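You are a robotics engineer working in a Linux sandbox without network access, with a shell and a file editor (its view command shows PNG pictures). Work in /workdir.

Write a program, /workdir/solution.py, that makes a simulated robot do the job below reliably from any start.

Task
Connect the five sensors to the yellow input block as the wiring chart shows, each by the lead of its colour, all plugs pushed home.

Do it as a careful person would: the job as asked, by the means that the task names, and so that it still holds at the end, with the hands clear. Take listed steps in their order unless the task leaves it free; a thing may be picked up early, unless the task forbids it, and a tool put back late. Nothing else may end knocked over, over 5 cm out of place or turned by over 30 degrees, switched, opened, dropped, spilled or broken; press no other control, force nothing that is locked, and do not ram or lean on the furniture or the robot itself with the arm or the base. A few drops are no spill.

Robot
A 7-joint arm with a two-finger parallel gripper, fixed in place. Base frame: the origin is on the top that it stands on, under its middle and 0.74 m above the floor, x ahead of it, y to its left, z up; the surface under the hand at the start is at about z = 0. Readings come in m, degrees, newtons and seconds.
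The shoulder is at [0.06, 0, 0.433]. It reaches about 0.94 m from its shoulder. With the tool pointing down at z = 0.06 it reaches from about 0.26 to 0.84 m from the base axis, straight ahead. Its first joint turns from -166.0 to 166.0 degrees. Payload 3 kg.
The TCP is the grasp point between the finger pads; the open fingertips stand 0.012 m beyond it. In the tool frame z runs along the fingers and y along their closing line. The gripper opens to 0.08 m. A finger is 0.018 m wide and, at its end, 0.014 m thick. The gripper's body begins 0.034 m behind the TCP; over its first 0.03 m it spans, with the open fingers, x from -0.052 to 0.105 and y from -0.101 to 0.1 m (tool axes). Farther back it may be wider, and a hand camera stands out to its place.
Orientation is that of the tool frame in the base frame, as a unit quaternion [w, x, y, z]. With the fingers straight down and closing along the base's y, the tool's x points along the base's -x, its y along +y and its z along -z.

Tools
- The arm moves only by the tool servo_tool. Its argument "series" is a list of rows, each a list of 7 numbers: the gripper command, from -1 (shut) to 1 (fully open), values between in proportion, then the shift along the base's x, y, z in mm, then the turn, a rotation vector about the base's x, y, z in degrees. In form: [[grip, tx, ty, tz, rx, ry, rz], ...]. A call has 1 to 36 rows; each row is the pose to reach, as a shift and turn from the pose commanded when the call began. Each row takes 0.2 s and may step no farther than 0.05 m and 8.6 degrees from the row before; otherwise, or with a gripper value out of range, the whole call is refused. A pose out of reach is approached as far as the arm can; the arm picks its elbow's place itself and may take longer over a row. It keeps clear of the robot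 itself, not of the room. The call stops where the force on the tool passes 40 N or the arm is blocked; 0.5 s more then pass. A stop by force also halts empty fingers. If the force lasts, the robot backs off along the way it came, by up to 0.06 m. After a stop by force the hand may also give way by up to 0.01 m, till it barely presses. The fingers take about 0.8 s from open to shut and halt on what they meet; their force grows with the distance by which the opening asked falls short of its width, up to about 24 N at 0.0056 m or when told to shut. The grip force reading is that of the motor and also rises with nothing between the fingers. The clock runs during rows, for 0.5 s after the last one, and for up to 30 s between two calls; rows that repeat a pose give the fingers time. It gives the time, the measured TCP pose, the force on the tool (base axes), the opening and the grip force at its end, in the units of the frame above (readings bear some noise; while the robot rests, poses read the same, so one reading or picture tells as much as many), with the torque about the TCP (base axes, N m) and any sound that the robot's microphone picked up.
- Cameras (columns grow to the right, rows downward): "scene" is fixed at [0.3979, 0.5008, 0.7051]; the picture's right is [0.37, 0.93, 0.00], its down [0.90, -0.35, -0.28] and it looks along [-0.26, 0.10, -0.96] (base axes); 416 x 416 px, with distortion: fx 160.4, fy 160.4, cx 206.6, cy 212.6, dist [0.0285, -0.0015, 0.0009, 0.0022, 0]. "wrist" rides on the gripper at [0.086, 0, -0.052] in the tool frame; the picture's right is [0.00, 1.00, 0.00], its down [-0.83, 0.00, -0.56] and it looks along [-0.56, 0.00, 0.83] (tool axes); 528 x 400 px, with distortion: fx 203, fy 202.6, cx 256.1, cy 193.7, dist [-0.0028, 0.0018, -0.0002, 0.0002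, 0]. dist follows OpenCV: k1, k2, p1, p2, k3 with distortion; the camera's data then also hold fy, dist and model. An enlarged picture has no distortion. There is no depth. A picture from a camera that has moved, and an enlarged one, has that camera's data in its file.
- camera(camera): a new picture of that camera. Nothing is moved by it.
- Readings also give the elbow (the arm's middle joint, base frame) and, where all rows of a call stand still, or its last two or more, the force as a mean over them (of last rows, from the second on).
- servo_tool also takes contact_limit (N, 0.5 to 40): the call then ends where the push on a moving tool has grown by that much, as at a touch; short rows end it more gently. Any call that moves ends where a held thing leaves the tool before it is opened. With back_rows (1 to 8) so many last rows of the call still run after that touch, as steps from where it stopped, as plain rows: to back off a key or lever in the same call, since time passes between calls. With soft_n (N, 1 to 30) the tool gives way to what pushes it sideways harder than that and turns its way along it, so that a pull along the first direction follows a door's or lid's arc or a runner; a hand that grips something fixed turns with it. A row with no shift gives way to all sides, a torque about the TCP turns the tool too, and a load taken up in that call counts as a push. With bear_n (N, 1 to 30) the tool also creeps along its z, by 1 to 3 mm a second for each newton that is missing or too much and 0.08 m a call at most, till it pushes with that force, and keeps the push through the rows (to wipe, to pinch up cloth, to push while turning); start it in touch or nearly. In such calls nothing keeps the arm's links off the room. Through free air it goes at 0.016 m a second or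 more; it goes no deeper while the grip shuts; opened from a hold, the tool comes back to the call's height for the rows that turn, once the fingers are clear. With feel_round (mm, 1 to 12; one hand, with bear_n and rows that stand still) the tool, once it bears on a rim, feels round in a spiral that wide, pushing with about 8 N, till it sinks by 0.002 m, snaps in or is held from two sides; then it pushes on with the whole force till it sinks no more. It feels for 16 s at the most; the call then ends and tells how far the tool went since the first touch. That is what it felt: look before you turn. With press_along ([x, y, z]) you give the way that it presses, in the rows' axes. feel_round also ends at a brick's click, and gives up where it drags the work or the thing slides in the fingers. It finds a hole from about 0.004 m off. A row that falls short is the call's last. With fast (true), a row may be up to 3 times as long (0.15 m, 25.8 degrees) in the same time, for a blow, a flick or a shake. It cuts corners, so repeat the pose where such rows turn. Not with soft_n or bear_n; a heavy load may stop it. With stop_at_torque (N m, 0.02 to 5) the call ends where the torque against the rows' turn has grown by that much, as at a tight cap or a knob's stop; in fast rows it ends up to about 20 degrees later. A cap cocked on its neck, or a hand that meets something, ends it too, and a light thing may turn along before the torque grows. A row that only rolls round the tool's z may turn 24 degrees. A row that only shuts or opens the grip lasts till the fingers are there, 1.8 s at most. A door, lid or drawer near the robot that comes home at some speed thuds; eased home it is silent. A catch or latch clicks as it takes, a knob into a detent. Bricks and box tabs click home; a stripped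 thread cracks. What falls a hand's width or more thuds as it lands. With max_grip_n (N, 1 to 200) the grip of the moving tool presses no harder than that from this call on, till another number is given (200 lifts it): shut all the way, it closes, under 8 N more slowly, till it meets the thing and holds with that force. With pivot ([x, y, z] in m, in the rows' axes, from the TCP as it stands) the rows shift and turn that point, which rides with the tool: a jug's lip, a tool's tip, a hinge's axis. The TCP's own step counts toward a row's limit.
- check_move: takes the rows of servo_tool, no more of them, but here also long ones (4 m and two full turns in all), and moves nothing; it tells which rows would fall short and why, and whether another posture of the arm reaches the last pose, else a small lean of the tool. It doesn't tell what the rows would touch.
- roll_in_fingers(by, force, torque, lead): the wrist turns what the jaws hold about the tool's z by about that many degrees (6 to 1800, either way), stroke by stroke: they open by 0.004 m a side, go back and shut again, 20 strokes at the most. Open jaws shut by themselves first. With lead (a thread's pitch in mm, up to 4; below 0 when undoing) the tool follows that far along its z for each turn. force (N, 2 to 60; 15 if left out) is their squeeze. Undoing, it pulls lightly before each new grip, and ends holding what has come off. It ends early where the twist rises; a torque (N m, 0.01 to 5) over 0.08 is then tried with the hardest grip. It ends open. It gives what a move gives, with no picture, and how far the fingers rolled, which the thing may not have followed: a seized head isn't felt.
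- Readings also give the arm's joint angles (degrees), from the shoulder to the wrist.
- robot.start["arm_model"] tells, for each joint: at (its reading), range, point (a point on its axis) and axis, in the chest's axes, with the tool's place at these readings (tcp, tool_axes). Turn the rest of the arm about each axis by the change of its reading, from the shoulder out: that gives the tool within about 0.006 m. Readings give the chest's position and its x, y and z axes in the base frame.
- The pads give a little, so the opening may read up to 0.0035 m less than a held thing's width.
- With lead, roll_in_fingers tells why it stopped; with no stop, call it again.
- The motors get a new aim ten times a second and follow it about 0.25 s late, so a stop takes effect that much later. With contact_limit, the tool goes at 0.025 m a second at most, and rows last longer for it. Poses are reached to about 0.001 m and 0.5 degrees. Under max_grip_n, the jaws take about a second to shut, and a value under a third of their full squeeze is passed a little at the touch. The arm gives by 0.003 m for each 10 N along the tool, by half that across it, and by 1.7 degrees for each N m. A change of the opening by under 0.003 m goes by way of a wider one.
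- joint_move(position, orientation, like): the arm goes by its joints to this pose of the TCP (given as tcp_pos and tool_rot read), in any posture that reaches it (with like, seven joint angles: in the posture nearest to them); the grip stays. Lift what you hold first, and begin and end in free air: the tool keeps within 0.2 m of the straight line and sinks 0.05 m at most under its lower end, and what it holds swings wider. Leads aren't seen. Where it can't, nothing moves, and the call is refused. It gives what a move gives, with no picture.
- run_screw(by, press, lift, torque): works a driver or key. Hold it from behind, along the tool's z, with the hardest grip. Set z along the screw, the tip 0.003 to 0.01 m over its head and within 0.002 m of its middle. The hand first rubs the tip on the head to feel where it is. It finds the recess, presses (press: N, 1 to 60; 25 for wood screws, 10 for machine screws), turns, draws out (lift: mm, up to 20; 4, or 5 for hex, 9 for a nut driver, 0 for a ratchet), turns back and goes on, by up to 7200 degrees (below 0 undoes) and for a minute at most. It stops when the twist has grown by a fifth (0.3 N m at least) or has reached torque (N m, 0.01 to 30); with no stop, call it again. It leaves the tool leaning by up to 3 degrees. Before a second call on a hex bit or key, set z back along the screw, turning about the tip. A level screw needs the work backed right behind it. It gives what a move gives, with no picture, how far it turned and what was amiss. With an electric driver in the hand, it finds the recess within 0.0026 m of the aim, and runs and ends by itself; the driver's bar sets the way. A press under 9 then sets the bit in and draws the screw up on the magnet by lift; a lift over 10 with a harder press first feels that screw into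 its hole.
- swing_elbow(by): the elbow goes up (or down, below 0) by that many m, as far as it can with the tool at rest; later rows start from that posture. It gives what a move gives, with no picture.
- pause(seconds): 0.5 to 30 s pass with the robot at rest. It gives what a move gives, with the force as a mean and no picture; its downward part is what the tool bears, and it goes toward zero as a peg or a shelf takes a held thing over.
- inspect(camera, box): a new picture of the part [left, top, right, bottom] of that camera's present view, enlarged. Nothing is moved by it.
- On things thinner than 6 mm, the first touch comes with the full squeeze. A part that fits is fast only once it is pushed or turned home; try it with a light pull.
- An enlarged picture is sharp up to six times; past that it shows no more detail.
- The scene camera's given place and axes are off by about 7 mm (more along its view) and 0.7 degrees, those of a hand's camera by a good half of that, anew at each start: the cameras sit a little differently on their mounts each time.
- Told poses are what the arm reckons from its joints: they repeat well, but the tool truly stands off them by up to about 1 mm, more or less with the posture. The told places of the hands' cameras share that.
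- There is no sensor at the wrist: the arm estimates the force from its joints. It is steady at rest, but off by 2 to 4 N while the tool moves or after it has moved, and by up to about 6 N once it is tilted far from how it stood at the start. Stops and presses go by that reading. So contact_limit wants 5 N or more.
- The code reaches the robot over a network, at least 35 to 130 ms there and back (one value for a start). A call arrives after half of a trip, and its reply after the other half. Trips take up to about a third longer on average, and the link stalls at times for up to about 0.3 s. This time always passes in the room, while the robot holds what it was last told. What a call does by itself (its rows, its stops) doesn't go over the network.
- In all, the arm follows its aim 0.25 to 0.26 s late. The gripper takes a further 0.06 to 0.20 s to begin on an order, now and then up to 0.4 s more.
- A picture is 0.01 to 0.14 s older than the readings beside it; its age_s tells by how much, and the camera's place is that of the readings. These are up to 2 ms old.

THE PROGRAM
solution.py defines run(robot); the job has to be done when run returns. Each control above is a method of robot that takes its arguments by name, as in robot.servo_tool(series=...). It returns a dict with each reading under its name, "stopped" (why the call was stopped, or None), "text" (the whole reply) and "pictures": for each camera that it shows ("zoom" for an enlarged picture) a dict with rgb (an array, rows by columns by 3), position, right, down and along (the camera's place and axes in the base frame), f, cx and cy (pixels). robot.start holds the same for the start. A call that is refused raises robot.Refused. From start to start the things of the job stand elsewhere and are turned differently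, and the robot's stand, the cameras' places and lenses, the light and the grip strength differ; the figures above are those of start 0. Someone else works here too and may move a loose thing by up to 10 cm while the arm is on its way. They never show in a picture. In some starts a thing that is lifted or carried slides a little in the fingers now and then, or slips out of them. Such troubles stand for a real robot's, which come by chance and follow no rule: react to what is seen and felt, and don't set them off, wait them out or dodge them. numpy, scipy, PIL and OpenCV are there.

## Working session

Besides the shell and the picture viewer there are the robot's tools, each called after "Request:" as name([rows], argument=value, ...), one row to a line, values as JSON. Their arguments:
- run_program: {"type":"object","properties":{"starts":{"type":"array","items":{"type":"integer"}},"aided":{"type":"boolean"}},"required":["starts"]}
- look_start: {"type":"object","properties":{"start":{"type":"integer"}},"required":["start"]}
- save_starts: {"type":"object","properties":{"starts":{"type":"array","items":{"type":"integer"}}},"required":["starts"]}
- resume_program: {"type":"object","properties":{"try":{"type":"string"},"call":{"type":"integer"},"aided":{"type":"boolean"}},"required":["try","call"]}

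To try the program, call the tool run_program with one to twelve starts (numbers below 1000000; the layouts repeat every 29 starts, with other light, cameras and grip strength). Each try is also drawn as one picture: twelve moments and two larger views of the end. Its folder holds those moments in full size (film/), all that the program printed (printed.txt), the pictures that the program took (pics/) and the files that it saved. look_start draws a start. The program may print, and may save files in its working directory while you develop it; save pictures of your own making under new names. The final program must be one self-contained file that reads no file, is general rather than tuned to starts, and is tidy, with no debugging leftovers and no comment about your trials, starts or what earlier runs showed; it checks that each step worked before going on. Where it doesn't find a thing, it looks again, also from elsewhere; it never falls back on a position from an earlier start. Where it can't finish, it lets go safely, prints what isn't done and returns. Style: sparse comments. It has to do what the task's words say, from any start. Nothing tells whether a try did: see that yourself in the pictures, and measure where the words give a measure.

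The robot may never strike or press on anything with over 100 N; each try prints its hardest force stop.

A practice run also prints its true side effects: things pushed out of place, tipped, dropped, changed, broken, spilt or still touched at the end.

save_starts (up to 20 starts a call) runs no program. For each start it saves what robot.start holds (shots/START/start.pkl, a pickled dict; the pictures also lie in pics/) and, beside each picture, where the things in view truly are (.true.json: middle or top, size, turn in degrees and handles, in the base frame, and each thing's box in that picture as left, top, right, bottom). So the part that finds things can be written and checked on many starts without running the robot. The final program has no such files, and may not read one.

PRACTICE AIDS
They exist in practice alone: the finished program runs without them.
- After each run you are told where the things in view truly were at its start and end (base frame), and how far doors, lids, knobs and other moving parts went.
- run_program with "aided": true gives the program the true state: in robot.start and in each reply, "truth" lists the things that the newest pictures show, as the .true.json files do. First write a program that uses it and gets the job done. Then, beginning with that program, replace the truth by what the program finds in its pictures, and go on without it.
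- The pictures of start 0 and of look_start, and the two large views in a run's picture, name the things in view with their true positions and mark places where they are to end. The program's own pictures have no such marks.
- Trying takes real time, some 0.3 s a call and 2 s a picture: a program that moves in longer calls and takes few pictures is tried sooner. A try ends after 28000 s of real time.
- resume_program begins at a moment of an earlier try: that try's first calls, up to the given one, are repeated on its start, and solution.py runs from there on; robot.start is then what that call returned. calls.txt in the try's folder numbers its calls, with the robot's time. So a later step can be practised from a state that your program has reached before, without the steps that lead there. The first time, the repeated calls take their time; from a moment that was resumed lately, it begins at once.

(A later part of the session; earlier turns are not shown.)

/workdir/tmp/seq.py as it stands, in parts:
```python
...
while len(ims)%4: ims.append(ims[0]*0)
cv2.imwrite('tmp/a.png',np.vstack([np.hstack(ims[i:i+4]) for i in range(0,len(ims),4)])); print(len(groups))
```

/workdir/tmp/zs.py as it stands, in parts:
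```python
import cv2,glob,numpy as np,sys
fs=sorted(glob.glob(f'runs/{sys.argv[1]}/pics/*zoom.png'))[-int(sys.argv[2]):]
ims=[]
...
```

```bash
cd /workdir && md5sum solution.py && ls runs/060_start220 && head -5 runs/060_start220/calls.txt && cat > tmp/ends.py <<'E'
import glob,cv2,sys,numpy as np
rows=[]
for r in sorted(glob.glob(f'runs/{sys.argv[1]}_*')):
    f=sorted(glob.glob(r+'/pics/*.png'))[-2:]
    ims=[cv2.imread(x) for x in f[::-1]]
    ims=[cv2.resize(i,(450,int(i.shape[0]*450/i.shape[1])),interpolation=cv2.INTER_AREA)[115:265] for i in ims]
    im=np.ascontiguousarray(np.hstack(ims)[::-1,::-1])
    cv2.putText(im,r[-3:],(5,145),0,0.7,(255,255,255),2)
    rows.append(im)
cv2.imwrite('tmp/a.png',np.hstack([np.vstack(rows[:6]),np.vstack(rows[6:])]))
E
python3 tmp/ends.py 060
```

```text
76990d4f5e9cc09c021cede7195a8b3c  solution.py
calls.txt
film
film.png
pics
printed.txt
solution.py
1 1.2 s servo_tool
2 1.3 s inspect
3 4.7 s servo_tool
4 4.8 s inspect
5 6.7 s servo_tool
```

View /workdir/tmp/a.png

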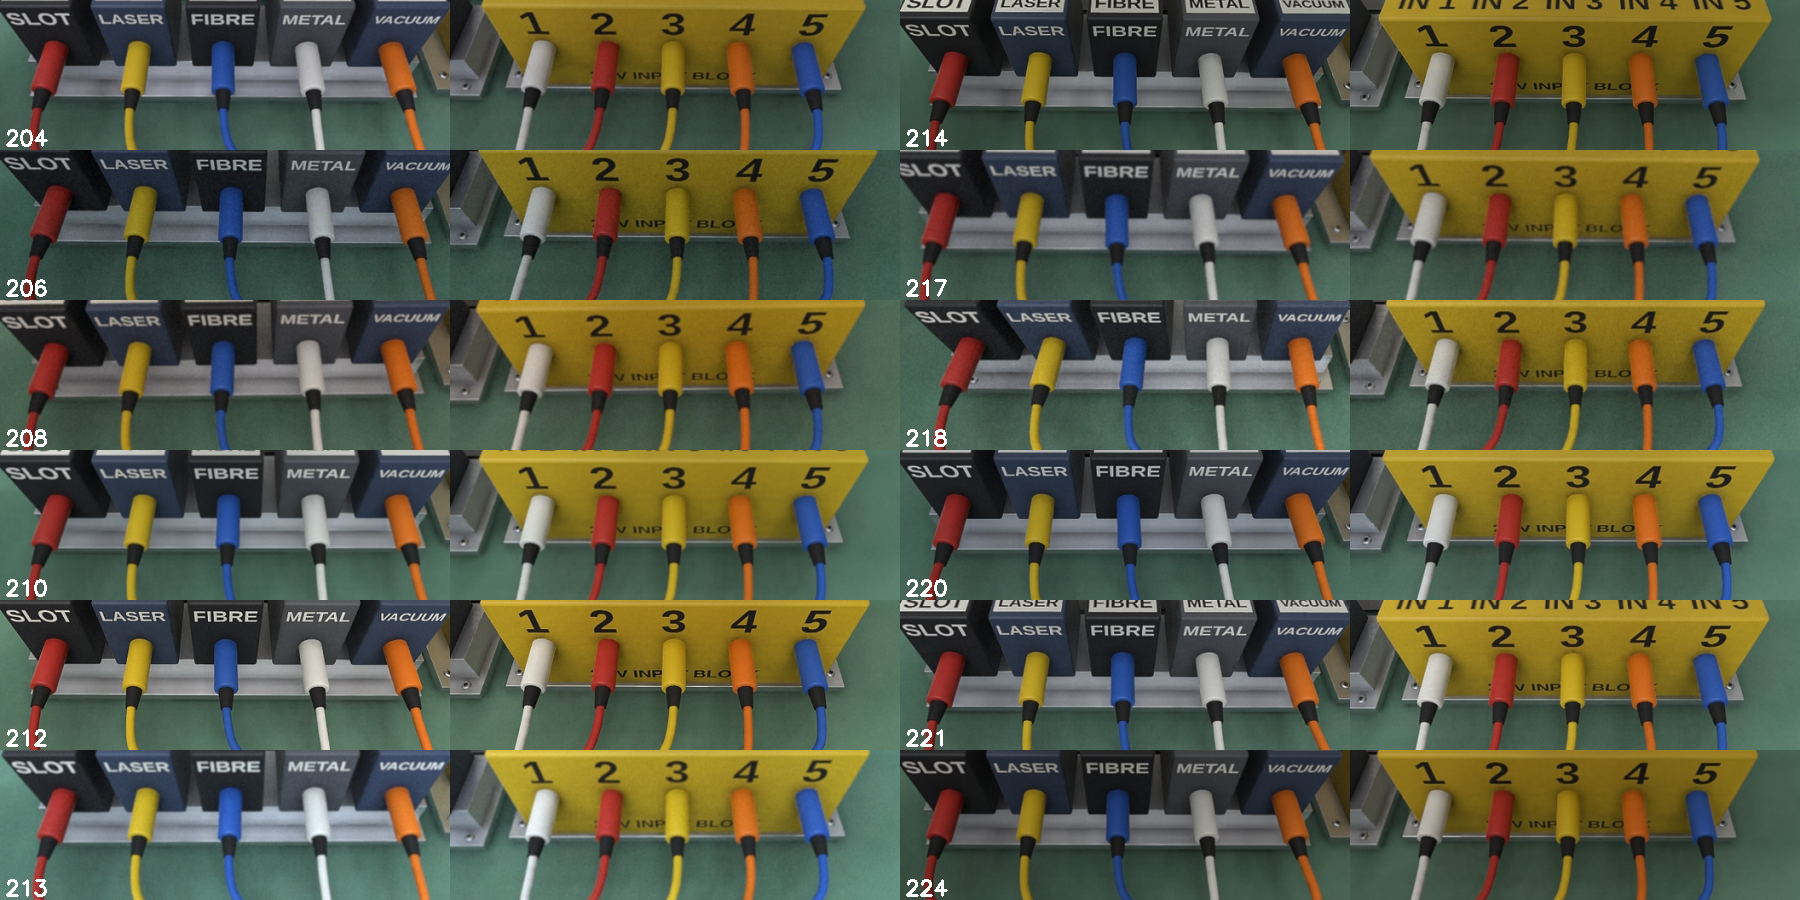

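Request:
run_program(starts=[225,226,227,229,231,232,234,238,248,252,257,259])

```text
start 225: the program ran to its end; ended at 459 s after 337 calls; force stops 0; side effects: none; picture: runs/061_start225/film.png
truly, at the start (base frame, m): red lead middle [0.44, 0.403, 0.002]; red plug middle [0.342, 0.465, 0.006], turned 47.0 degrees; red plug middle [0.371, 0.496, 0.006], turned 47.0 degrees; yellow lead middle [0.29, 0.209, 0.002]; yellow plug middle [0.176, 0.227, 0.006], turned 71.0 degrees; yellow plug middle [0.19, 0.266, 0.006], turned 71.0 degrees; blue lead middle [0.559, 0.515, 0.002]; blue plug middle [0.451, 0.557, 0.006], turned 59.0 degrees; blue plug middle [0.473, 0.593, 0.006], turned 59.0 degrees; white lead middle [0.424, 0.312, 0.002]; white plug middle [0.319, 0.36, 0.006], turned 55.0 degrees; white plug middle [0.344, 0.395, 0.006], turned 55.0 degrees; orange lead middle [0.375, 0.255, 0.002]; orange plug middle [0.265, 0.289, 0.006], turned 62.0 degrees; orange plug middle [0.285, 0.326, 0.006], turned 62.0 degrees; wiring chart middle [0.158, 0.566, 0.145], turned 45.0 degrees
truly, at the end (base frame, m): red lead middle [0.272, 0.354, 0.027]; red plug middle [0.113, 0.305, 0.045], turned 45.0 degrees; red plug middle [0.321, 0.513, 0.045], turned 45.0 degrees; yellow lead middle [0.301, 0.382, 0.023]; yellow plug middle [0.145, 0.336, 0.045], turned 46.0 degrees; yellow plug middle [0.346, 0.538, 0.045], turned 45.0 degrees; blue lead middle [0.334, 0.43, 0.024]; blue plug middle [0.177, 0.368, 0.045], turned 46.0 degrees; blue plug middle [0.395, 0.587, 0.045], turned 44.0 degrees; white lead middle [0.328, 0.367, 0.023]; white plug middle [0.208, 0.4, 0.045], turned 45.0 degrees; white plug middle [0.297, 0.488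, 0.045], turned 45.0 degrees; orange lead middle [0.376, 0.424, 0.02]; orange plug middle [0.24, 0.432, 0.045], turned 45.0 degrees; orange plug middle [0.371, 0.563, 0.044], turned 46.0 degrees; wiring chart middle [0.158, 0.566, 0.145], turned 45.0 degrees
All five leads are connected and all ten plugs are home.

start 226: the program ran to its end; ended at 456 s after 350 calls; force stops 0; side effects: none; picture: runs/061_start226/film.png
truly, at the start (base frame, m): red lead middle [0.607, -0.027, 0.002]; red plug middle [0.577, 0.085, 0.006], turned 4.0 degrees; red plug middle [0.619, 0.088, 0.006], turned 4.0 degrees; yellow lead middle [0.224, 0.039, 0.002]; yellow plug middle [0.3, 0.126, 0.006], turned -31.0 degrees; blue lead middle [0.789, 0.116, 0.002]; blue plug middle [0.797, 0.231, 0.006], turned 7.0 degrees; white lead middle [0.479, -0.03, 0.002]; white plug middle [0.495, 0.085, 0.006], turned -19.0 degrees; white plug middle [0.535, 0.071, 0.006], turned -19.0 degrees; orange lead middle [0.419, 0.016, 0.002]; orange plug middle [0.415, 0.132, 0.006], turned -9.0 degrees; orange plug middle [0.456, 0.125, 0.006], turned -9.0 degrees; wiring chart middle [0.5, 0.332, 0.145], turned 0.0 degrees
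truly, at the end (base frame, m): red lead middle [0.443, 0.109, 0.025]; red plug middle [0.295, 0.186, 0.045], turned 0.0 degrees; red plug middle [0.59, 0.186, 0.045], turned 0.0 degrees; yellow lead middle [0.482, 0.107, 0.022]; yellow plug middle [0.34, 0.186, 0.045], turned 0.0 degrees; yellow plug middle [0.625, 0.186, 0.045], turned 0.0 degrees; blue lead middle [0.54, 0.116, 0.028]; blue plug middle [0.385, 0.186, 0.045], turned 0.0 degrees; blue plug middle [0.695, 0.186, 0.045], turned 0.0 degrees; white lead middle [0.491, 0.077, 0.022]; white plug middle [0.43, 0.186, 0.045], turned 0.0 degrees; white plug middle [0.555, 0.186, 0.045], turned 0.0 degrees; orange lead middle [0.567, 0.084, 0.022]; orange plug middle [0.475, 0.186, 0.045], turned 0.0 degrees; orange plug middle [0.66, 0.186, 0.045], turned 0.0 degrees; wiring chart middle [0.5, 0.332, 0.145], turned 0.0 degrees
All five leads are connected and all ten plugs are home.

start 227: the program ran to its end; ended at 431 s after 330 calls; force stops 0; side effects: none; picture: runs/061_start227/film.png
truly, at the start (base frame, m): red lead middle [0.599, 0.019, 0.004]; red plug middle [0.568, 0.127, 0.006], turned 7.0 degrees; red plug middle [0.604, 0.137, 0.006], turned 6.0 degrees; yellow lead middle [0.376, -0.104, 0.001]; yellow plug middle [0.324, 0.001, 0.006], turned 19.0 degrees; yellow plug middle [0.364, 0.008, 0.006], turned 16.0 degrees; blue lead middle [0.721, -0.015, 0.002]; blue plug middle [0.679, 0.093, 0.006], turned 11.0 degrees; blue plug middle [0.72, 0.101, 0.006], turned 11.0 degrees; white lead middle [0.546, 0.006, 0.002]; white plug middle [0.477, 0.099, 0.006], turned 27.0 degrees; white plug middle [0.515, 0.117, 0.006], turned 21.0 degrees; orange lead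 middle [0.415, -0.03, 0.002]; orange plug middle [0.396, 0.083, 0.006], turned 1.0 degrees; orange plug middle [0.439, 0.085, 0.006], turned -2.0 degrees; wiring chart middle [0.508, 0.334, 0.145], turned 1.0 degrees
truly, at the end (base frame, m): red lead middle [0.442, 0.111, 0.021]; red plug middle [0.295, 0.186, 0.045], turned 1.0 degrees; red plug middle [0.59, 0.186, 0.045], turned 0.0 degrees; yellow lead middle [0.482, 0.106, 0.023]; yellow plug middle [0.34, 0.186, 0.044], turned 0.0 degrees; yellow plug middle [0.625, 0.186, 0.045], turned 0.0 degrees; blue lead middle [0.54, 0.116, 0.027]; blue plug middle [0.385, 0.186, 0.045], turned 1.0 degrees; blue plug middle [0.695, 0.186, 0.045], turned 0.0 degrees; white lead middle [0.491, 0.077, 0.023]; white plug middle [0.43, 0.186, 0.045], turned 0.0 degrees; white plug middle [0.555, 0.186, 0.045], turned 0.0 degrees; orange lead middle [0.566, 0.084, 0.022]; orange plug middle [0.475, 0.186, 0.045], turned 0.0 degrees; orange plug middle [0.66, 0.186, 0.045], turned 0.0 degrees; wiring chart middle [0.508, 0.334, 0.145], turned 1.0 degrees
All five leads are connected and all ten plugs are home.

start 229: the program ran to its end; ended at 499 s after 370 calls; force stops 0; side effects: none; picture: runs/061_start229/film.png
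truly, at the start (base frame, m): red lead middle [0.645, -0.123, 0.002]; red plug middle [0.605, -0.013, 0.006], turned 9.0 degrees; red plug middle [0.647, -0.007, 0.006], turned 9.0 degrees; yellow lead middle [0.35, -0.163, 0.002]; yellow plug middle [0.414, -0.066, 0.006], turned -20.0 degrees; blue lead middle [0.753, -0.097, 0.002]; blue plug middle [0.756, 0.018, 0.006], turned -12.0 degrees; blue plug middle [0.798, 0.01, 0.006], turned -12.0 degrees; white lead middle [0.584, -0.062, 0.002]; white plug middle [0.534, 0.033, 0.006], turned 33.0 degrees; white plug middle [0.569, 0.056, 0.006], turned 33.0 degrees; orange lead middle [0.421, -0.09, 0.003]; orange plug middle [0.434, 0.021, 0.006], turned -22.0 degrees; orange plug middle [0.477, 0.016, 0.006], turned -20.0 degrees; wiring chart middle [0.55, 0.232, 0.145], turned 0.0 degrees
truly, at the end (base frame, m): red lead middle [0.493, 0.009, 0.024]; red plug middle [0.345, 0.086, 0.045], turned 0.0 degrees; red plug middle [0.64, 0.086, 0.045], turned 0.0 degrees; yellow lead middle [0.534, 0.007, 0.023]; yellow plug middle [0.39, 0.086, 0.045], turned 1.0 degrees; yellow plug middle [0.675, 0.086, 0.045], turned 0.0 degrees; blue lead middle [0.589, 0.018, 0.024]; blue plug middle [0.435, 0.086, 0.044], turned 1.0 degrees; blue plug middle [0.745, 0.086, 0.045], turned -1.0 degrees; white lead middle [0.523, -0.019, 0.022]; white plug middle [0.48, 0.086, 0.045], turned 0.0 degrees; white plug middle [0.605, 0.086, 0.045], turned 0.0 degrees; orange lead middle [0.617, -0.016, 0.023]; orange plug middle [0.525, 0.086, 0.045], turned 0.0 degrees; orange plug middle [0.71, 0.086, 0.045], turned 0.0 degrees; wiring chart middle [0.55, 0.232, 0.145], turned 0.0 degrees
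All five leads are connected and all ten plugs are home.

start 231: the program ran to its end; ended at 462 s after 336 calls; force stops 0; side effects: none; picture: runs/061_start231/film.png
truly, at the start (base frame, m): red lead middle [0.569, -0.01, 0.002]; red plug middle [0.573, 0.105, 0.006], turned -13.0 degrees; red plug middle [0.614, 0.096, 0.006], turned -13.0 degrees; yellow lead middle [0.343, -0.046, 0.002]; yellow plug middle [0.326, 0.069, 0.006], turned -2.0 degrees; yellow plug middle [0.368, 0.067, 0.006], turned -2.0 degrees; blue lead middle [0.715, 0.005, 0.002]; blue plug middle [0.672, 0.112, 0.006], turned 12.0 degrees; blue plug middle [0.713, 0.121, 0.006], turned 12.0 degrees; white lead middle [0.445, -0.025, 0.004]; white plug middle [0.497, 0.08, 0.006], turned -28.0 degrees; white plug middle [0.513, 0.062, 0.006], turned -27.0 degrees; orange lead middle [0.432, 0.035, 0.002]; orange plug middle [0.405, 0.148, 0.006], turned 5.0 degrees; orange plug middle [0.447, 0.149, 0.006], turned 0.0 degrees; wiring chart middle [0.5, 0.332, 0.145], turned 0.0 degrees
truly, at the end (base frame, m): red lead middle [0.443, 0.109, 0.024]; red plug middle [0.295, 0.186, 0.045], turned 0.0 degrees; red plug middle [0.59, 0.186, 0.045], turned 0.0 degrees; yellow lead middle [0.482, 0.108, 0.022]; yellow plug middle [0.34, 0.186, 0.045], turned 0.0 degrees; yellow plug middle [0.625, 0.186, 0.045], turned 0.0 degrees; blue lead middle [0.54, 0.118, 0.024]; blue plug middle [0.385, 0.186, 0.045], turned 0.0 degrees; blue plug middle [0.695, 0.186, 0.045], turned 0.0 degrees; white lead middle [0.493, 0.077, 0.023]; white plug middle [0.43, 0.186, 0.045], turned 0.0 degrees; white plug middle [0.555, 0.186, 0.045], turned 0.0 degrees; orange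 lead middle [0.573, 0.087, 0.026]; orange plug middle [0.66, 0.186, 0.045], turned -180.0 degrees; orange plug middle [0.475, 0.186, 0.045], turned 0.0 degrees; wiring chart middle [0.5, 0.332, 0.145], turned 0.0 degrees
All five leads are connected and all ten plugs are home.

start 232: the program ran to its end; ended at 479 s after 383 calls; force stops 0; side effects: none; picture: runs/061_start232/film.png
truly, at the start (base frame, m): red lead middle [0.414, 0.358, 0.002]; red plug middle [0.341, 0.448, 0.006], turned 29.0 degrees; red plug middle [0.378, 0.468, 0.006], turned 29.0 degrees; yellow lead middle [0.234, 0.184, 0.002]; blue lead middle [0.512, 0.409, 0.002]; blue plug middle [0.43, 0.491, 0.006], turned 34.0 degrees; blue plug middle [0.465, 0.515, 0.006], turned 34.0 degrees; white lead middle [0.352, 0.285, 0.004]; white plug middle [0.289, 0.377, 0.006], turned 22.0 degrees; white plug middle [0.324, 0.402, 0.006], turned 19.0 degrees; orange lead middle [0.337, 0.211, 0.003]; orange plug middle [0.239, 0.285, 0.006], turned 43.0 degrees; orange plug middle [0.281, 0.303, 0.006], turned 49.0 degrees; wiring chart middle [0.162, 0.562, 0.145], turned 46.0 degrees
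truly, at the end (base frame, m): red lead middle [0.272, 0.354, 0.026]; red plug middle [0.113, 0.305, 0.045], turned 45.0 degrees; red plug middle [0.321, 0.513, 0.045], turned 45.0 degrees; yellow lead middle [0.301, 0.382, 0.022]; yellow plug middle [0.145, 0.336, 0.045], turned 45.0 degrees; yellow plug middle [0.346, 0.538, 0.045], turned 45.0 degrees; blue lead middle [0.334, 0.429, 0.024]; blue plug middle [0.177, 0.368, 0.045], turned 46.0 degrees; blue plug middle [0.396, 0.587, 0.045], turned 45.0 degrees; white lead middle [0.327, 0.366, 0.022]; white plug middle [0.208, 0.4, 0.045], turned 45.0 degrees; white plug middle [0.297, 0.488, 0.045], turned 45.0 degrees; orange lead middle [0.377, 0.425, 0.021]; orange plug middle [0.24, 0.432, 0.045], turned 45.0 degrees; orange plug middle [0.371, 0.563, 0.045], turned 45.0 degrees; wiring chart middle [0.162, 0.562, 0.145], turned 46.0 degrees
All five leads are connected and all ten plugs are home.

start 234: the program ran to its end; ended at 459 s after 353 calls; force stops 0; side effects: none; picture: runs/061_start234/film.png
truly, at the start (base frame, m): red lead middle [0.46, 0.39, 0.002]; red plug middle [0.36, 0.448, 0.006], turned 50.0 degrees; red plug middle [0.387, 0.48, 0.006], turned 50.0 degrees; yellow lead middle [0.323, 0.193, 0.002]; yellow plug middle [0.213, 0.227, 0.006], turned 63.0 degrees; yellow plug middle [0.232, 0.264, 0.006], turned 63.0 degrees; blue lead middle [0.541, 0.443, 0.002]; blue plug middle [0.438, 0.496, 0.006], turned 52.0 degrees; blue plug middle [0.464, 0.529, 0.006], turned 52.0 degrees; white lead middle [0.443, 0.304, 0.006]; white plug middle [0.351, 0.368, 0.006], turned -123.0 degrees; white plug middle [0.379, 0.397, 0.006], turned -145.0 degrees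; orange lead middle [0.403, 0.265, 0.003]; orange plug middle [0.29, 0.291, 0.006], turned 62.0 degrees; orange plug middle [0.308, 0.33, 0.006], turned 66.0 degrees
truly, at the end (base frame, m): red lead middle [0.272, 0.355, 0.024]; red plug middle [0.113, 0.305, 0.045], turned 45.0 degrees; red plug middle [0.321, 0.513, 0.045], turned 45.0 degrees; yellow lead middle [0.3, 0.38, 0.022]; yellow plug middle [0.145, 0.336, 0.045], turned 46.0 degrees; yellow plug middle [0.346, 0.537, 0.046], turned 44.0 degrees; blue lead middle [0.334, 0.43, 0.024]; blue plug middle [0.176, 0.368, 0.045], turned 45.0 degrees; blue plug middle [0.396, 0.587, 0.045], turned 45.0 degrees; white lead middle [0.33, 0.369, 0.026]; white plug middle [0.297, 0.488, 0.045], turned -135.0 degrees; white plug middle [0.208, 0.4, 0.045], turned -135.0 degrees; orange lead middle [0.377, 0.425, 0.022]; orange plug middle [0.24, 0.432, 0.045], turned 45.0 degrees; orange plug middle [0.371, 0.563, 0.045], turned 45.0 degrees; wiring chart middle [0.155, 0.553, 0.145], turned 45.0 degrees
All five leads are connected and all ten plugs are home.

start 238: the program ran to its end; ended at 498 s after 382 calls; force stops 0; side effects: none; picture: runs/061_start238/film.png
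truly, at the start (base frame, m): red lead middle [0.624, -0.041, 0.002]; red plug middle [0.568, 0.061, 0.006], turned 18.0 degrees; red plug middle [0.608, 0.074, 0.006], turned 18.0 degrees; yellow lead middle [0.337, -0.121, 0.002]; yellow plug middle [0.395, -0.016, 0.006], turned -19.0 degrees; blue lead middle [0.727, -0.067, 0.002]; blue plug middle [0.673, 0.035, 0.006], turned 18.0 degrees; blue plug middle [0.713, 0.048, 0.006], turned 18.0 degrees; white lead middle [0.44, -0.069, 0.003]; white plug middle [0.47, 0.036, 0.006], turned -29.0 degrees; white plug middle [0.509, 0.029, 0.006], turned -28.0 degrees; orange lead middle [0.387, -0.029, 0.004]; orange plug middle [0.375, 0.087, 0.006], turned -4.0 degrees; orange plug middle [0.416, 0.082, 0.006], turned -6.0 degrees; wiring chart middle [0.5, 0.282, 0.145], turned 0.0 degrees
truly, at the end (base frame, m): red lead middle [0.443, 0.06, 0.021]; red plug middle [0.295, 0.136, 0.045], turned 0.0 degrees; red plug middle [0.59, 0.136, 0.045], turned 0.0 degrees; yellow lead middle [0.482, 0.057, 0.023]; yellow plug middle [0.34, 0.136, 0.045], turned 0.0 degrees; yellow plug middle [0.625, 0.136, 0.045], turned 0.0 degrees; blue lead middle [0.54, 0.066, 0.027]; blue plug middle [0.385, 0.136, 0.045], turned 0.0 degrees; blue plug middle [0.695, 0.136, 0.045], turned 0.0 degrees; white lead middle [0.49, 0.028, 0.021]; white plug middle [0.43, 0.136, 0.045], turned 0.0 degrees; white plug middle [0.555, 0.136, 0.045], turned 0.0 degrees; orange lead middle [0.568, 0.034, 0.028]; orange plug middle [0.66, 0.136, 0.045], turned -180.0 degrees; orange plug middle [0.475, 0.136, 0.044], turned -180.0 degrees; wiring chart middle [0.5, 0.282, 0.145], turned 0.0 degrees
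All five leads are connected and all ten plugs are home.

start 248: the program ran to its end; ended at 488 s after 410 calls; force stops 0; side effects: none; picture: runs/061_start248/film.png
truly, at the start (base frame, m): red lead middle [0.429, 0.384, 0.003]; red plug middle [0.349, 0.469, 0.006], turned 36.0 degrees; red plug middle [0.38, 0.488, 0.006], turned 32.0 degrees; yellow lead middle [0.359, 0.154, 0.001]; yellow plug middle [0.278, 0.237, 0.007], turned 33.0 degrees; yellow plug middle [0.316, 0.261, 0.006], turned 33.0 degrees; blue lead middle [0.556, 0.509, 0.002]; blue plug middle [0.445, 0.541, 0.006], turned 64.0 degrees; white lead middle [0.414, 0.338, 0.003]; white plug middle [0.308, 0.389, 0.006], turned 60.0 degrees; white plug middle [0.33, 0.413, 0.006], turned 54.0 degrees; orange lead middle [0.265, 0.241, 0.002]; orange plug middle [0.196, 0.334, 0.006], turned 26.0 degrees; orange plug middle [0.234, 0.352, 0.006], turned 26.0 degrees; wiring chart middle [0.155, 0.553, 0.145], turned 45.0 degrees
truly, at the end (base frame, m): red lead middle [0.272, 0.354, 0.025]; red plug middle [0.113, 0.305, 0.045], turned 45.0 degrees; red plug middle [0.321, 0.513, 0.045], turned 45.0 degrees; yellow lead middle [0.301, 0.382, 0.022]; yellow plug middle [0.145, 0.336, 0.045], turned 45.0 degrees; yellow plug middle [0.346, 0.538, 0.045], turned 45.0 degrees; blue lead middle [0.334, 0.43, 0.024]; blue plug middle [0.176, 0.368, 0.045], turned 46.0 degrees; blue plug middle [0.396, 0.587, 0.045], turned 45.0 degrees; white lead middle [0.327, 0.367, 0.02]; white plug middle [0.208, 0.4, 0.045], turned 45.0 degrees; white plug middle [0.297, 0.488, 0.045], turned 45.0 degrees; orange lead middle [0.376, 0.423, 0.023]; orange plug middle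 [0.24, 0.432, 0.045], turned 45.0 degrees; orange plug middle [0.371, 0.563, 0.045], turned 45.0 degrees; wiring chart middle [0.155, 0.553, 0.145], turned 45.0 degrees
All five leads are connected and all ten plugs are home.

start 252: the program ran to its end; ended at 456 s after 359 calls; force stops 0; side effects: none; picture: runs/061_start252/film.png
truly, at the start (base frame, m): red lead middle [0.461, 0.363, 0.002]; red plug middle [0.367, 0.431, 0.006], turned 43.0 degrees; red plug middle [0.397, 0.46, 0.006], turned 43.0 degrees; yellow lead middle [0.29, 0.161, 0.002]; blue lead middle [0.539, 0.468, 0.002]; blue plug middle [0.429, 0.501, 0.006], turned 63.0 degrees; blue plug middle [0.447, 0.538, 0.006], turned 63.0 degrees; white lead middle [0.358, 0.257, 0.005]; white plug middle [0.345, 0.371, 0.006], turned 18.0 degrees; orange lead middle [0.338, 0.252, 0.003]
truly, at the end (base frame, m): red lead middle [0.271, 0.355, 0.025]; red plug middle [0.113, 0.305, 0.045], turned 45.0 degrees; red plug middle [0.321, 0.513, 0.045], turned 45.0 degrees; yellow lead middle [0.301, 0.381, 0.023]; yellow plug middle [0.145, 0.336, 0.045], turned 46.0 degrees; yellow plug middle [0.346, 0.538, 0.045], turned 45.0 degrees; blue lead middle [0.334, 0.428, 0.026]; blue plug middle [0.177, 0.368, 0.045], turned 46.0 degrees; blue plug middle [0.395, 0.587, 0.045], turned 43.0 degrees; white lead middle [0.328, 0.367, 0.022]; white plug middle [0.208, 0.4, 0.045], turned 45.0 degrees; white plug middle [0.297, 0.488, 0.045], turned 45.0 degrees; orange lead middle [0.376, 0.424, 0.026]; orange plug middle [0.371, 0.563, 0.045], turned -135.0 degrees; orange plug middle [0.24, 0.432, 0.045], turned -135.0 degrees; wiring chart middle [0.154, 0.553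, 0.145], turned 45.0 degrees
All five leads are connected and all ten plugs are home.

start 257: the program ran to its end; ended at 470 s after 358 calls; force stops 0; side effects: none; picture: runs/061_start257/film.png
truly, at the start (base frame, m): red lead middle [0.533, -0.08, 0.002]; red plug middle [0.561, 0.033, 0.006], turned -25.0 degrees; red plug middle [0.6, 0.015, 0.006], turned -25.0 degrees; yellow lead middle [0.295, -0.117, 0.002]; blue lead middle [0.647, -0.055, 0.002]; blue plug middle [0.691, 0.052, 0.006], turned -33.0 degrees; blue plug middle [0.726, 0.029, 0.006], turned -33.0 degrees; white lead middle [0.456, -0.116, 0.003]; orange lead middle [0.411, -0.09, 0.004]; wiring chart middle [0.485, 0.232, 0.145], turned 1.0 degrees
truly, at the end (base frame, m): red lead middle [0.442, 0.009, 0.021]; red plug middle [0.295, 0.086, 0.045], turned 1.0 degrees; red plug middle [0.59, 0.086, 0.045], turned 0.0 degrees; yellow lead middle [0.482, 0.007, 0.023]; yellow plug middle [0.34, 0.086, 0.045], turned 0.0 degrees; yellow plug middle [0.625, 0.086, 0.045], turned 0.0 degrees; blue lead middle [0.54, 0.016, 0.028]; blue plug middle [0.385, 0.086, 0.045], turned 0.0 degrees; blue plug middle [0.695, 0.086, 0.045], turned 0.0 degrees; white lead middle [0.49, -0.022, 0.02]; white plug middle [0.43, 0.086, 0.045], turned 0.0 degrees; white plug middle [0.555, 0.086, 0.045], turned 0.0 degrees; orange lead middle [0.566, -0.017, 0.023]; orange plug middle [0.475, 0.086, 0.045], turned 0.0 degrees; orange plug middle [0.66, 0.086, 0.045], turned 0.0 degrees; wiring chart middle [0.485, 0.232, 0.145], turned 1.0 degrees
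All five leads are connected and all ten plugs are home.

start 259: the program ran to its end; ended at 473 s after 359 calls; force stops 0; side effects: none; picture: runs/061_start259/film.png
truly, at the start (base frame, m): red lead middle [0.503, 0.013, 0.002]; red plug middle [0.519, 0.129, 0.006], turned -18.0 degrees; red plug middle [0.558, 0.112, 0.006], turned -13.0 degrees; yellow lead middle [0.177, 0.038, 0.002]; blue lead middle [0.659, 0.023, 0.002]; blue plug middle [0.606, 0.125, 0.006], turned 17.0 degrees; blue plug middle [0.646, 0.138, 0.006], turned 17.0 degrees; white lead middle [0.481, -0.02, 0.005]; white plug middle [0.436, 0.09, 0.006], turned 16.0 degrees; white plug middle [0.478, 0.092, 0.007], turned 17.0 degrees; orange lead middle [0.351, 0.012, 0.002]; orange plug middle [0.318, 0.123, 0.006], turned 6.0 degrees; orange plug middle [0.36, 0.128, 0.006], turned 6.0 degrees; wiring chart middle [0.461, 0.334, 0.145], turned 0.0 degrees
truly, at the end (base frame, m): red lead middle [0.39, 0.128, 0.041]; red plug middle [0.245, 0.186, 0.045], turned -180.0 degrees; red plug middle [0.54, 0.186, 0.045], turned -1.0 degrees; yellow lead middle [0.433, 0.108, 0.022]; yellow plug middle [0.29, 0.186, 0.045], turned 0.0 degrees; yellow plug middle [0.575, 0.186, 0.045], turned 0.0 degrees; blue lead middle [0.49, 0.119, 0.022]; blue plug middle [0.335, 0.186, 0.045], turned 1.0 degrees; blue plug middle [0.645, 0.186, 0.045], turned 0.0 degrees; white lead middle [0.443, 0.077, 0.022]; white plug middle [0.38, 0.186, 0.045], turned 0.0 degrees; white plug middle [0.505, 0.186, 0.045], turned 0.0 degrees; orange lead middle [0.517, 0.084, 0.021]; orange plug middle [0.425, 0.186, 0.045], turned 0.0 degrees; orange plug middle [0.61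, 0.186, 0.045], turned 0.0 degrees; wiring chart middle [0.461, 0.334, 0.145], turned 0.0 degrees
All five leads are connected and all ten plugs are home.
```

```bash
cd /workdir && python3 tmp/ends.py 061 && python3 - <<'E'
import glob,cv2,numpy as np
tiles=[]
for r in sorted(glob.glob('runs/06[01]_*')):
    fs=sorted(glob.glob(r+'/pics/*zoom.png'))[:20]
    def paper(f):
        h=cv2.cvtColor(cv2.imread(f),cv2.COLOR_BGR2HSV); H,W=h.shape[:2]; h=h[H//4:3*H//4,W//4:3*W//4]
        red=(((h[...,0]<6)|(h[...,0]>172))&(h[...,1]>120)).sum(1).max()/h.shape[1]
        return red+((h[...,1]<60)&(h[...,2]>110)).mean()
    im=cv2.resize(cv2.imread(max(fs,key=paper)),(300,227),interpolation=cv2.INTER_AREA)
    cv2.putText(im,r[-3:],(3,222),0,0.6,(255,0,255),2); tiles.append(im)
cv2.imwrite('tmp/b.png',np.vstack([np.hstack(tiles[i:i+6]) for i in range(0,24,6)]))
E
md5sum solution.py runs/060_start204/solution.py runs/061_start259/solution.py
```

```text
76990d4f5e9cc09c021cede7195a8b3c  solution.py
76990d4f5e9cc09c021cede7195a8b3c  runs/060_start204/solution.py
76990d4f5e9cc09c021cede7195a8b3c  runs/061_start259/solution.py
```

View /workdir/tmp/a.png

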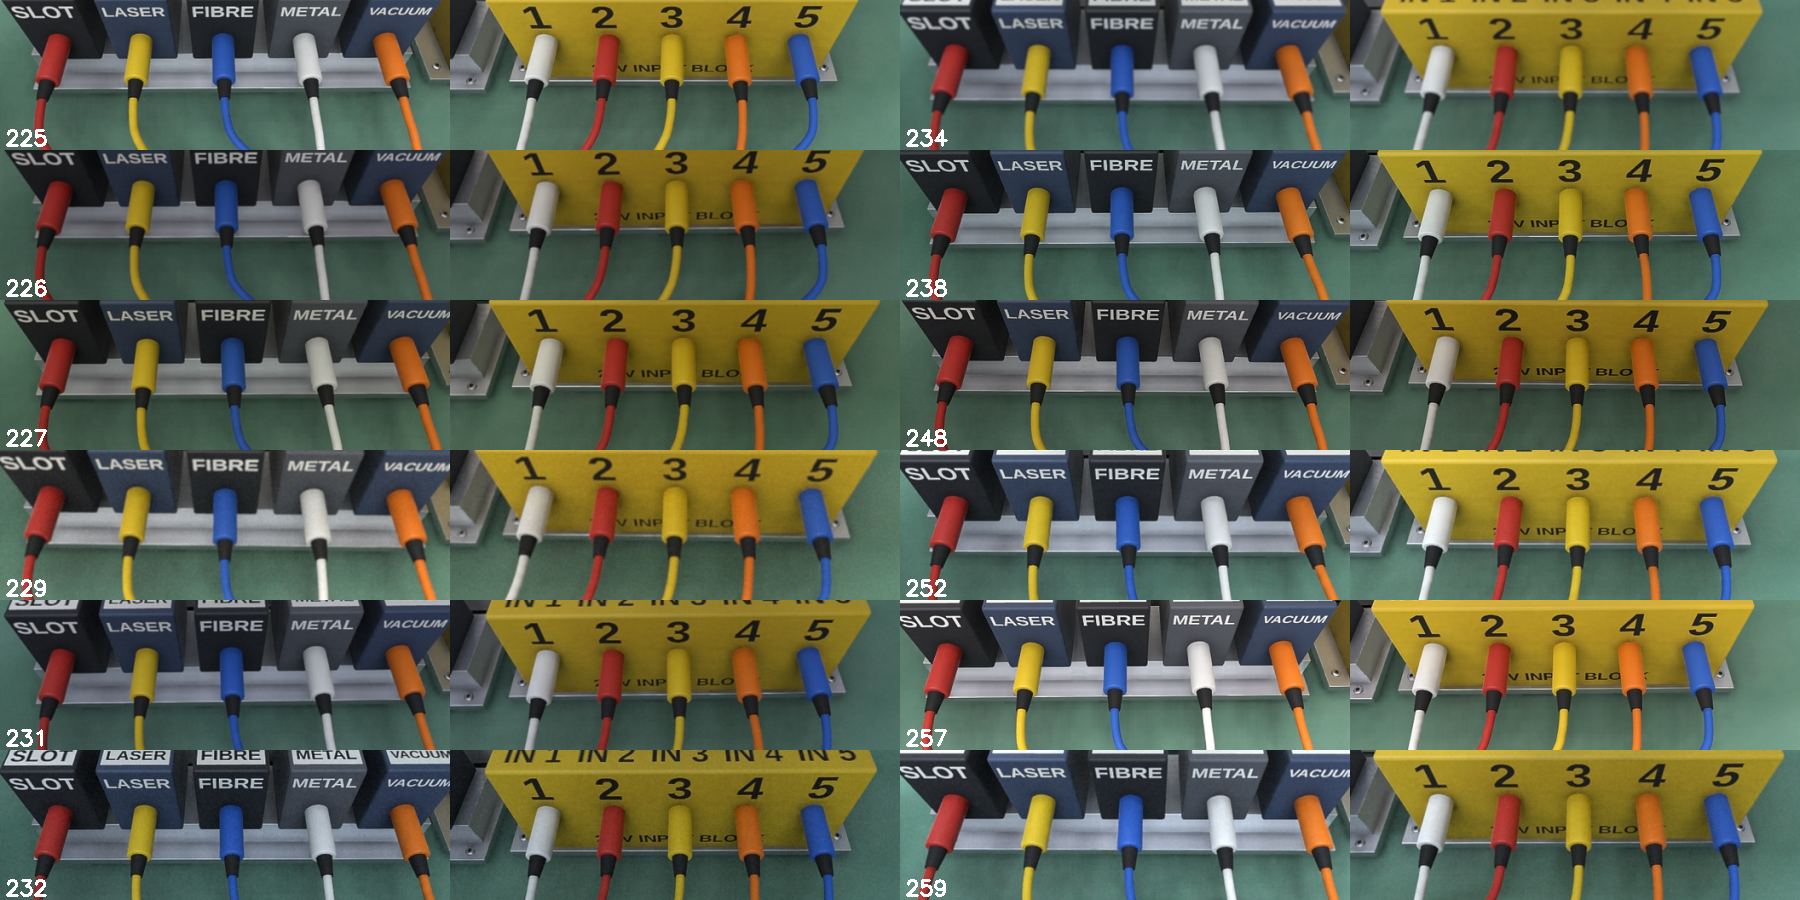

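View /workdir/tmp/b.png

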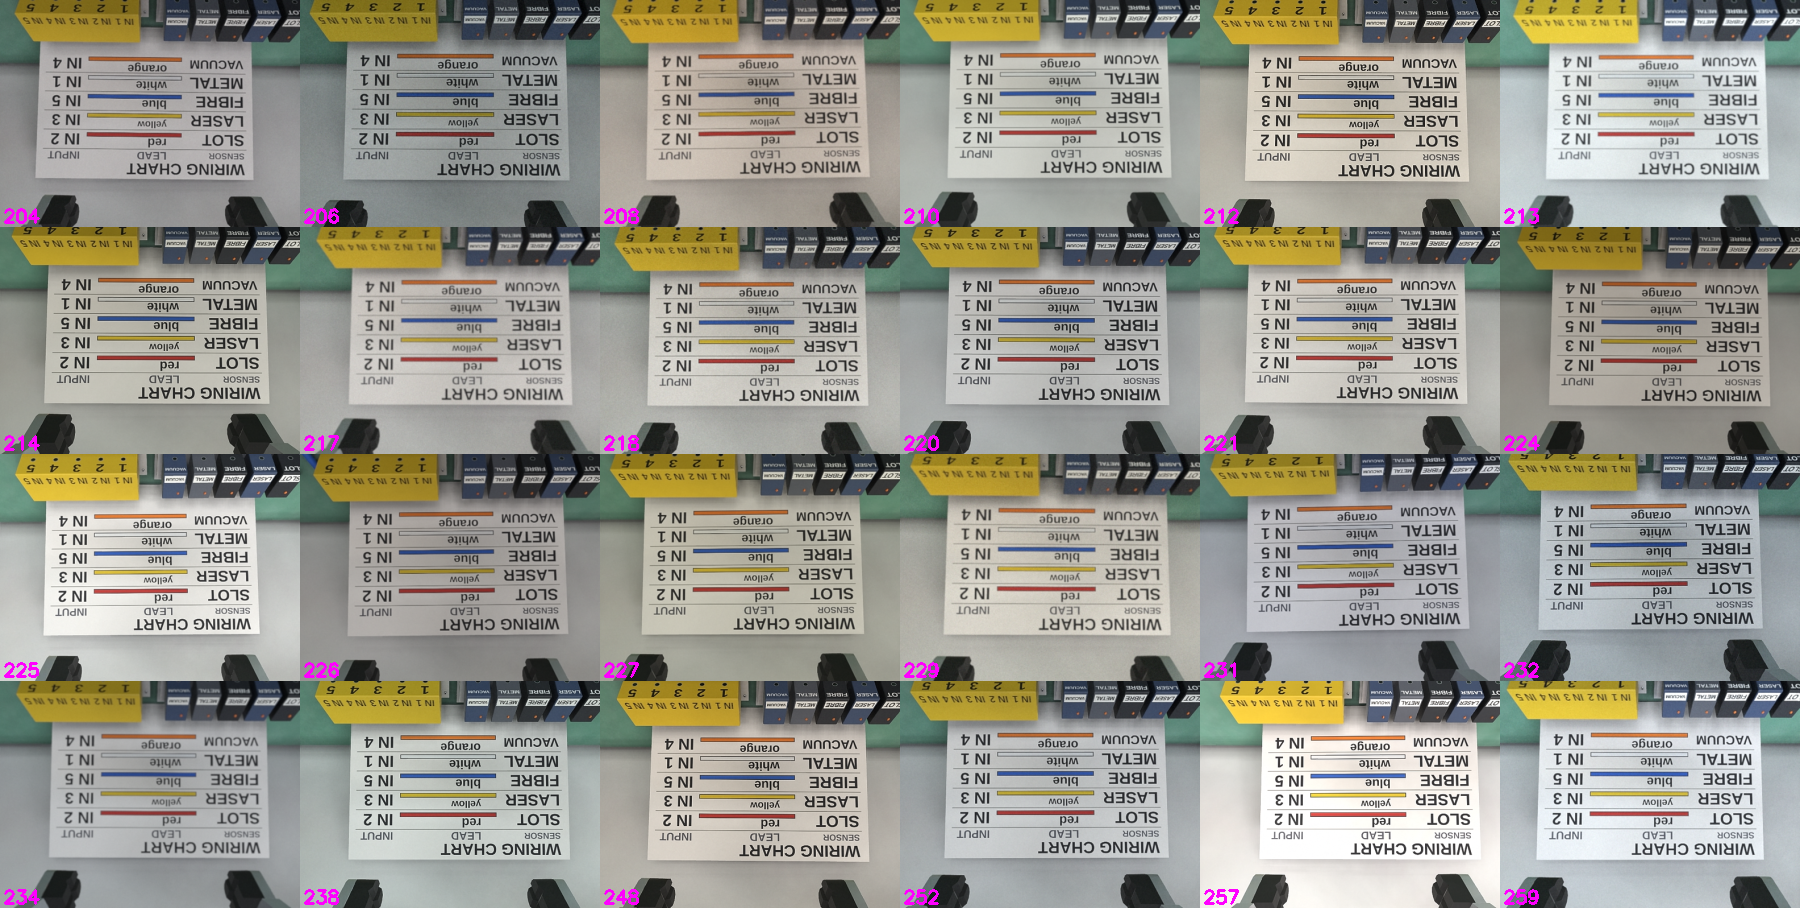

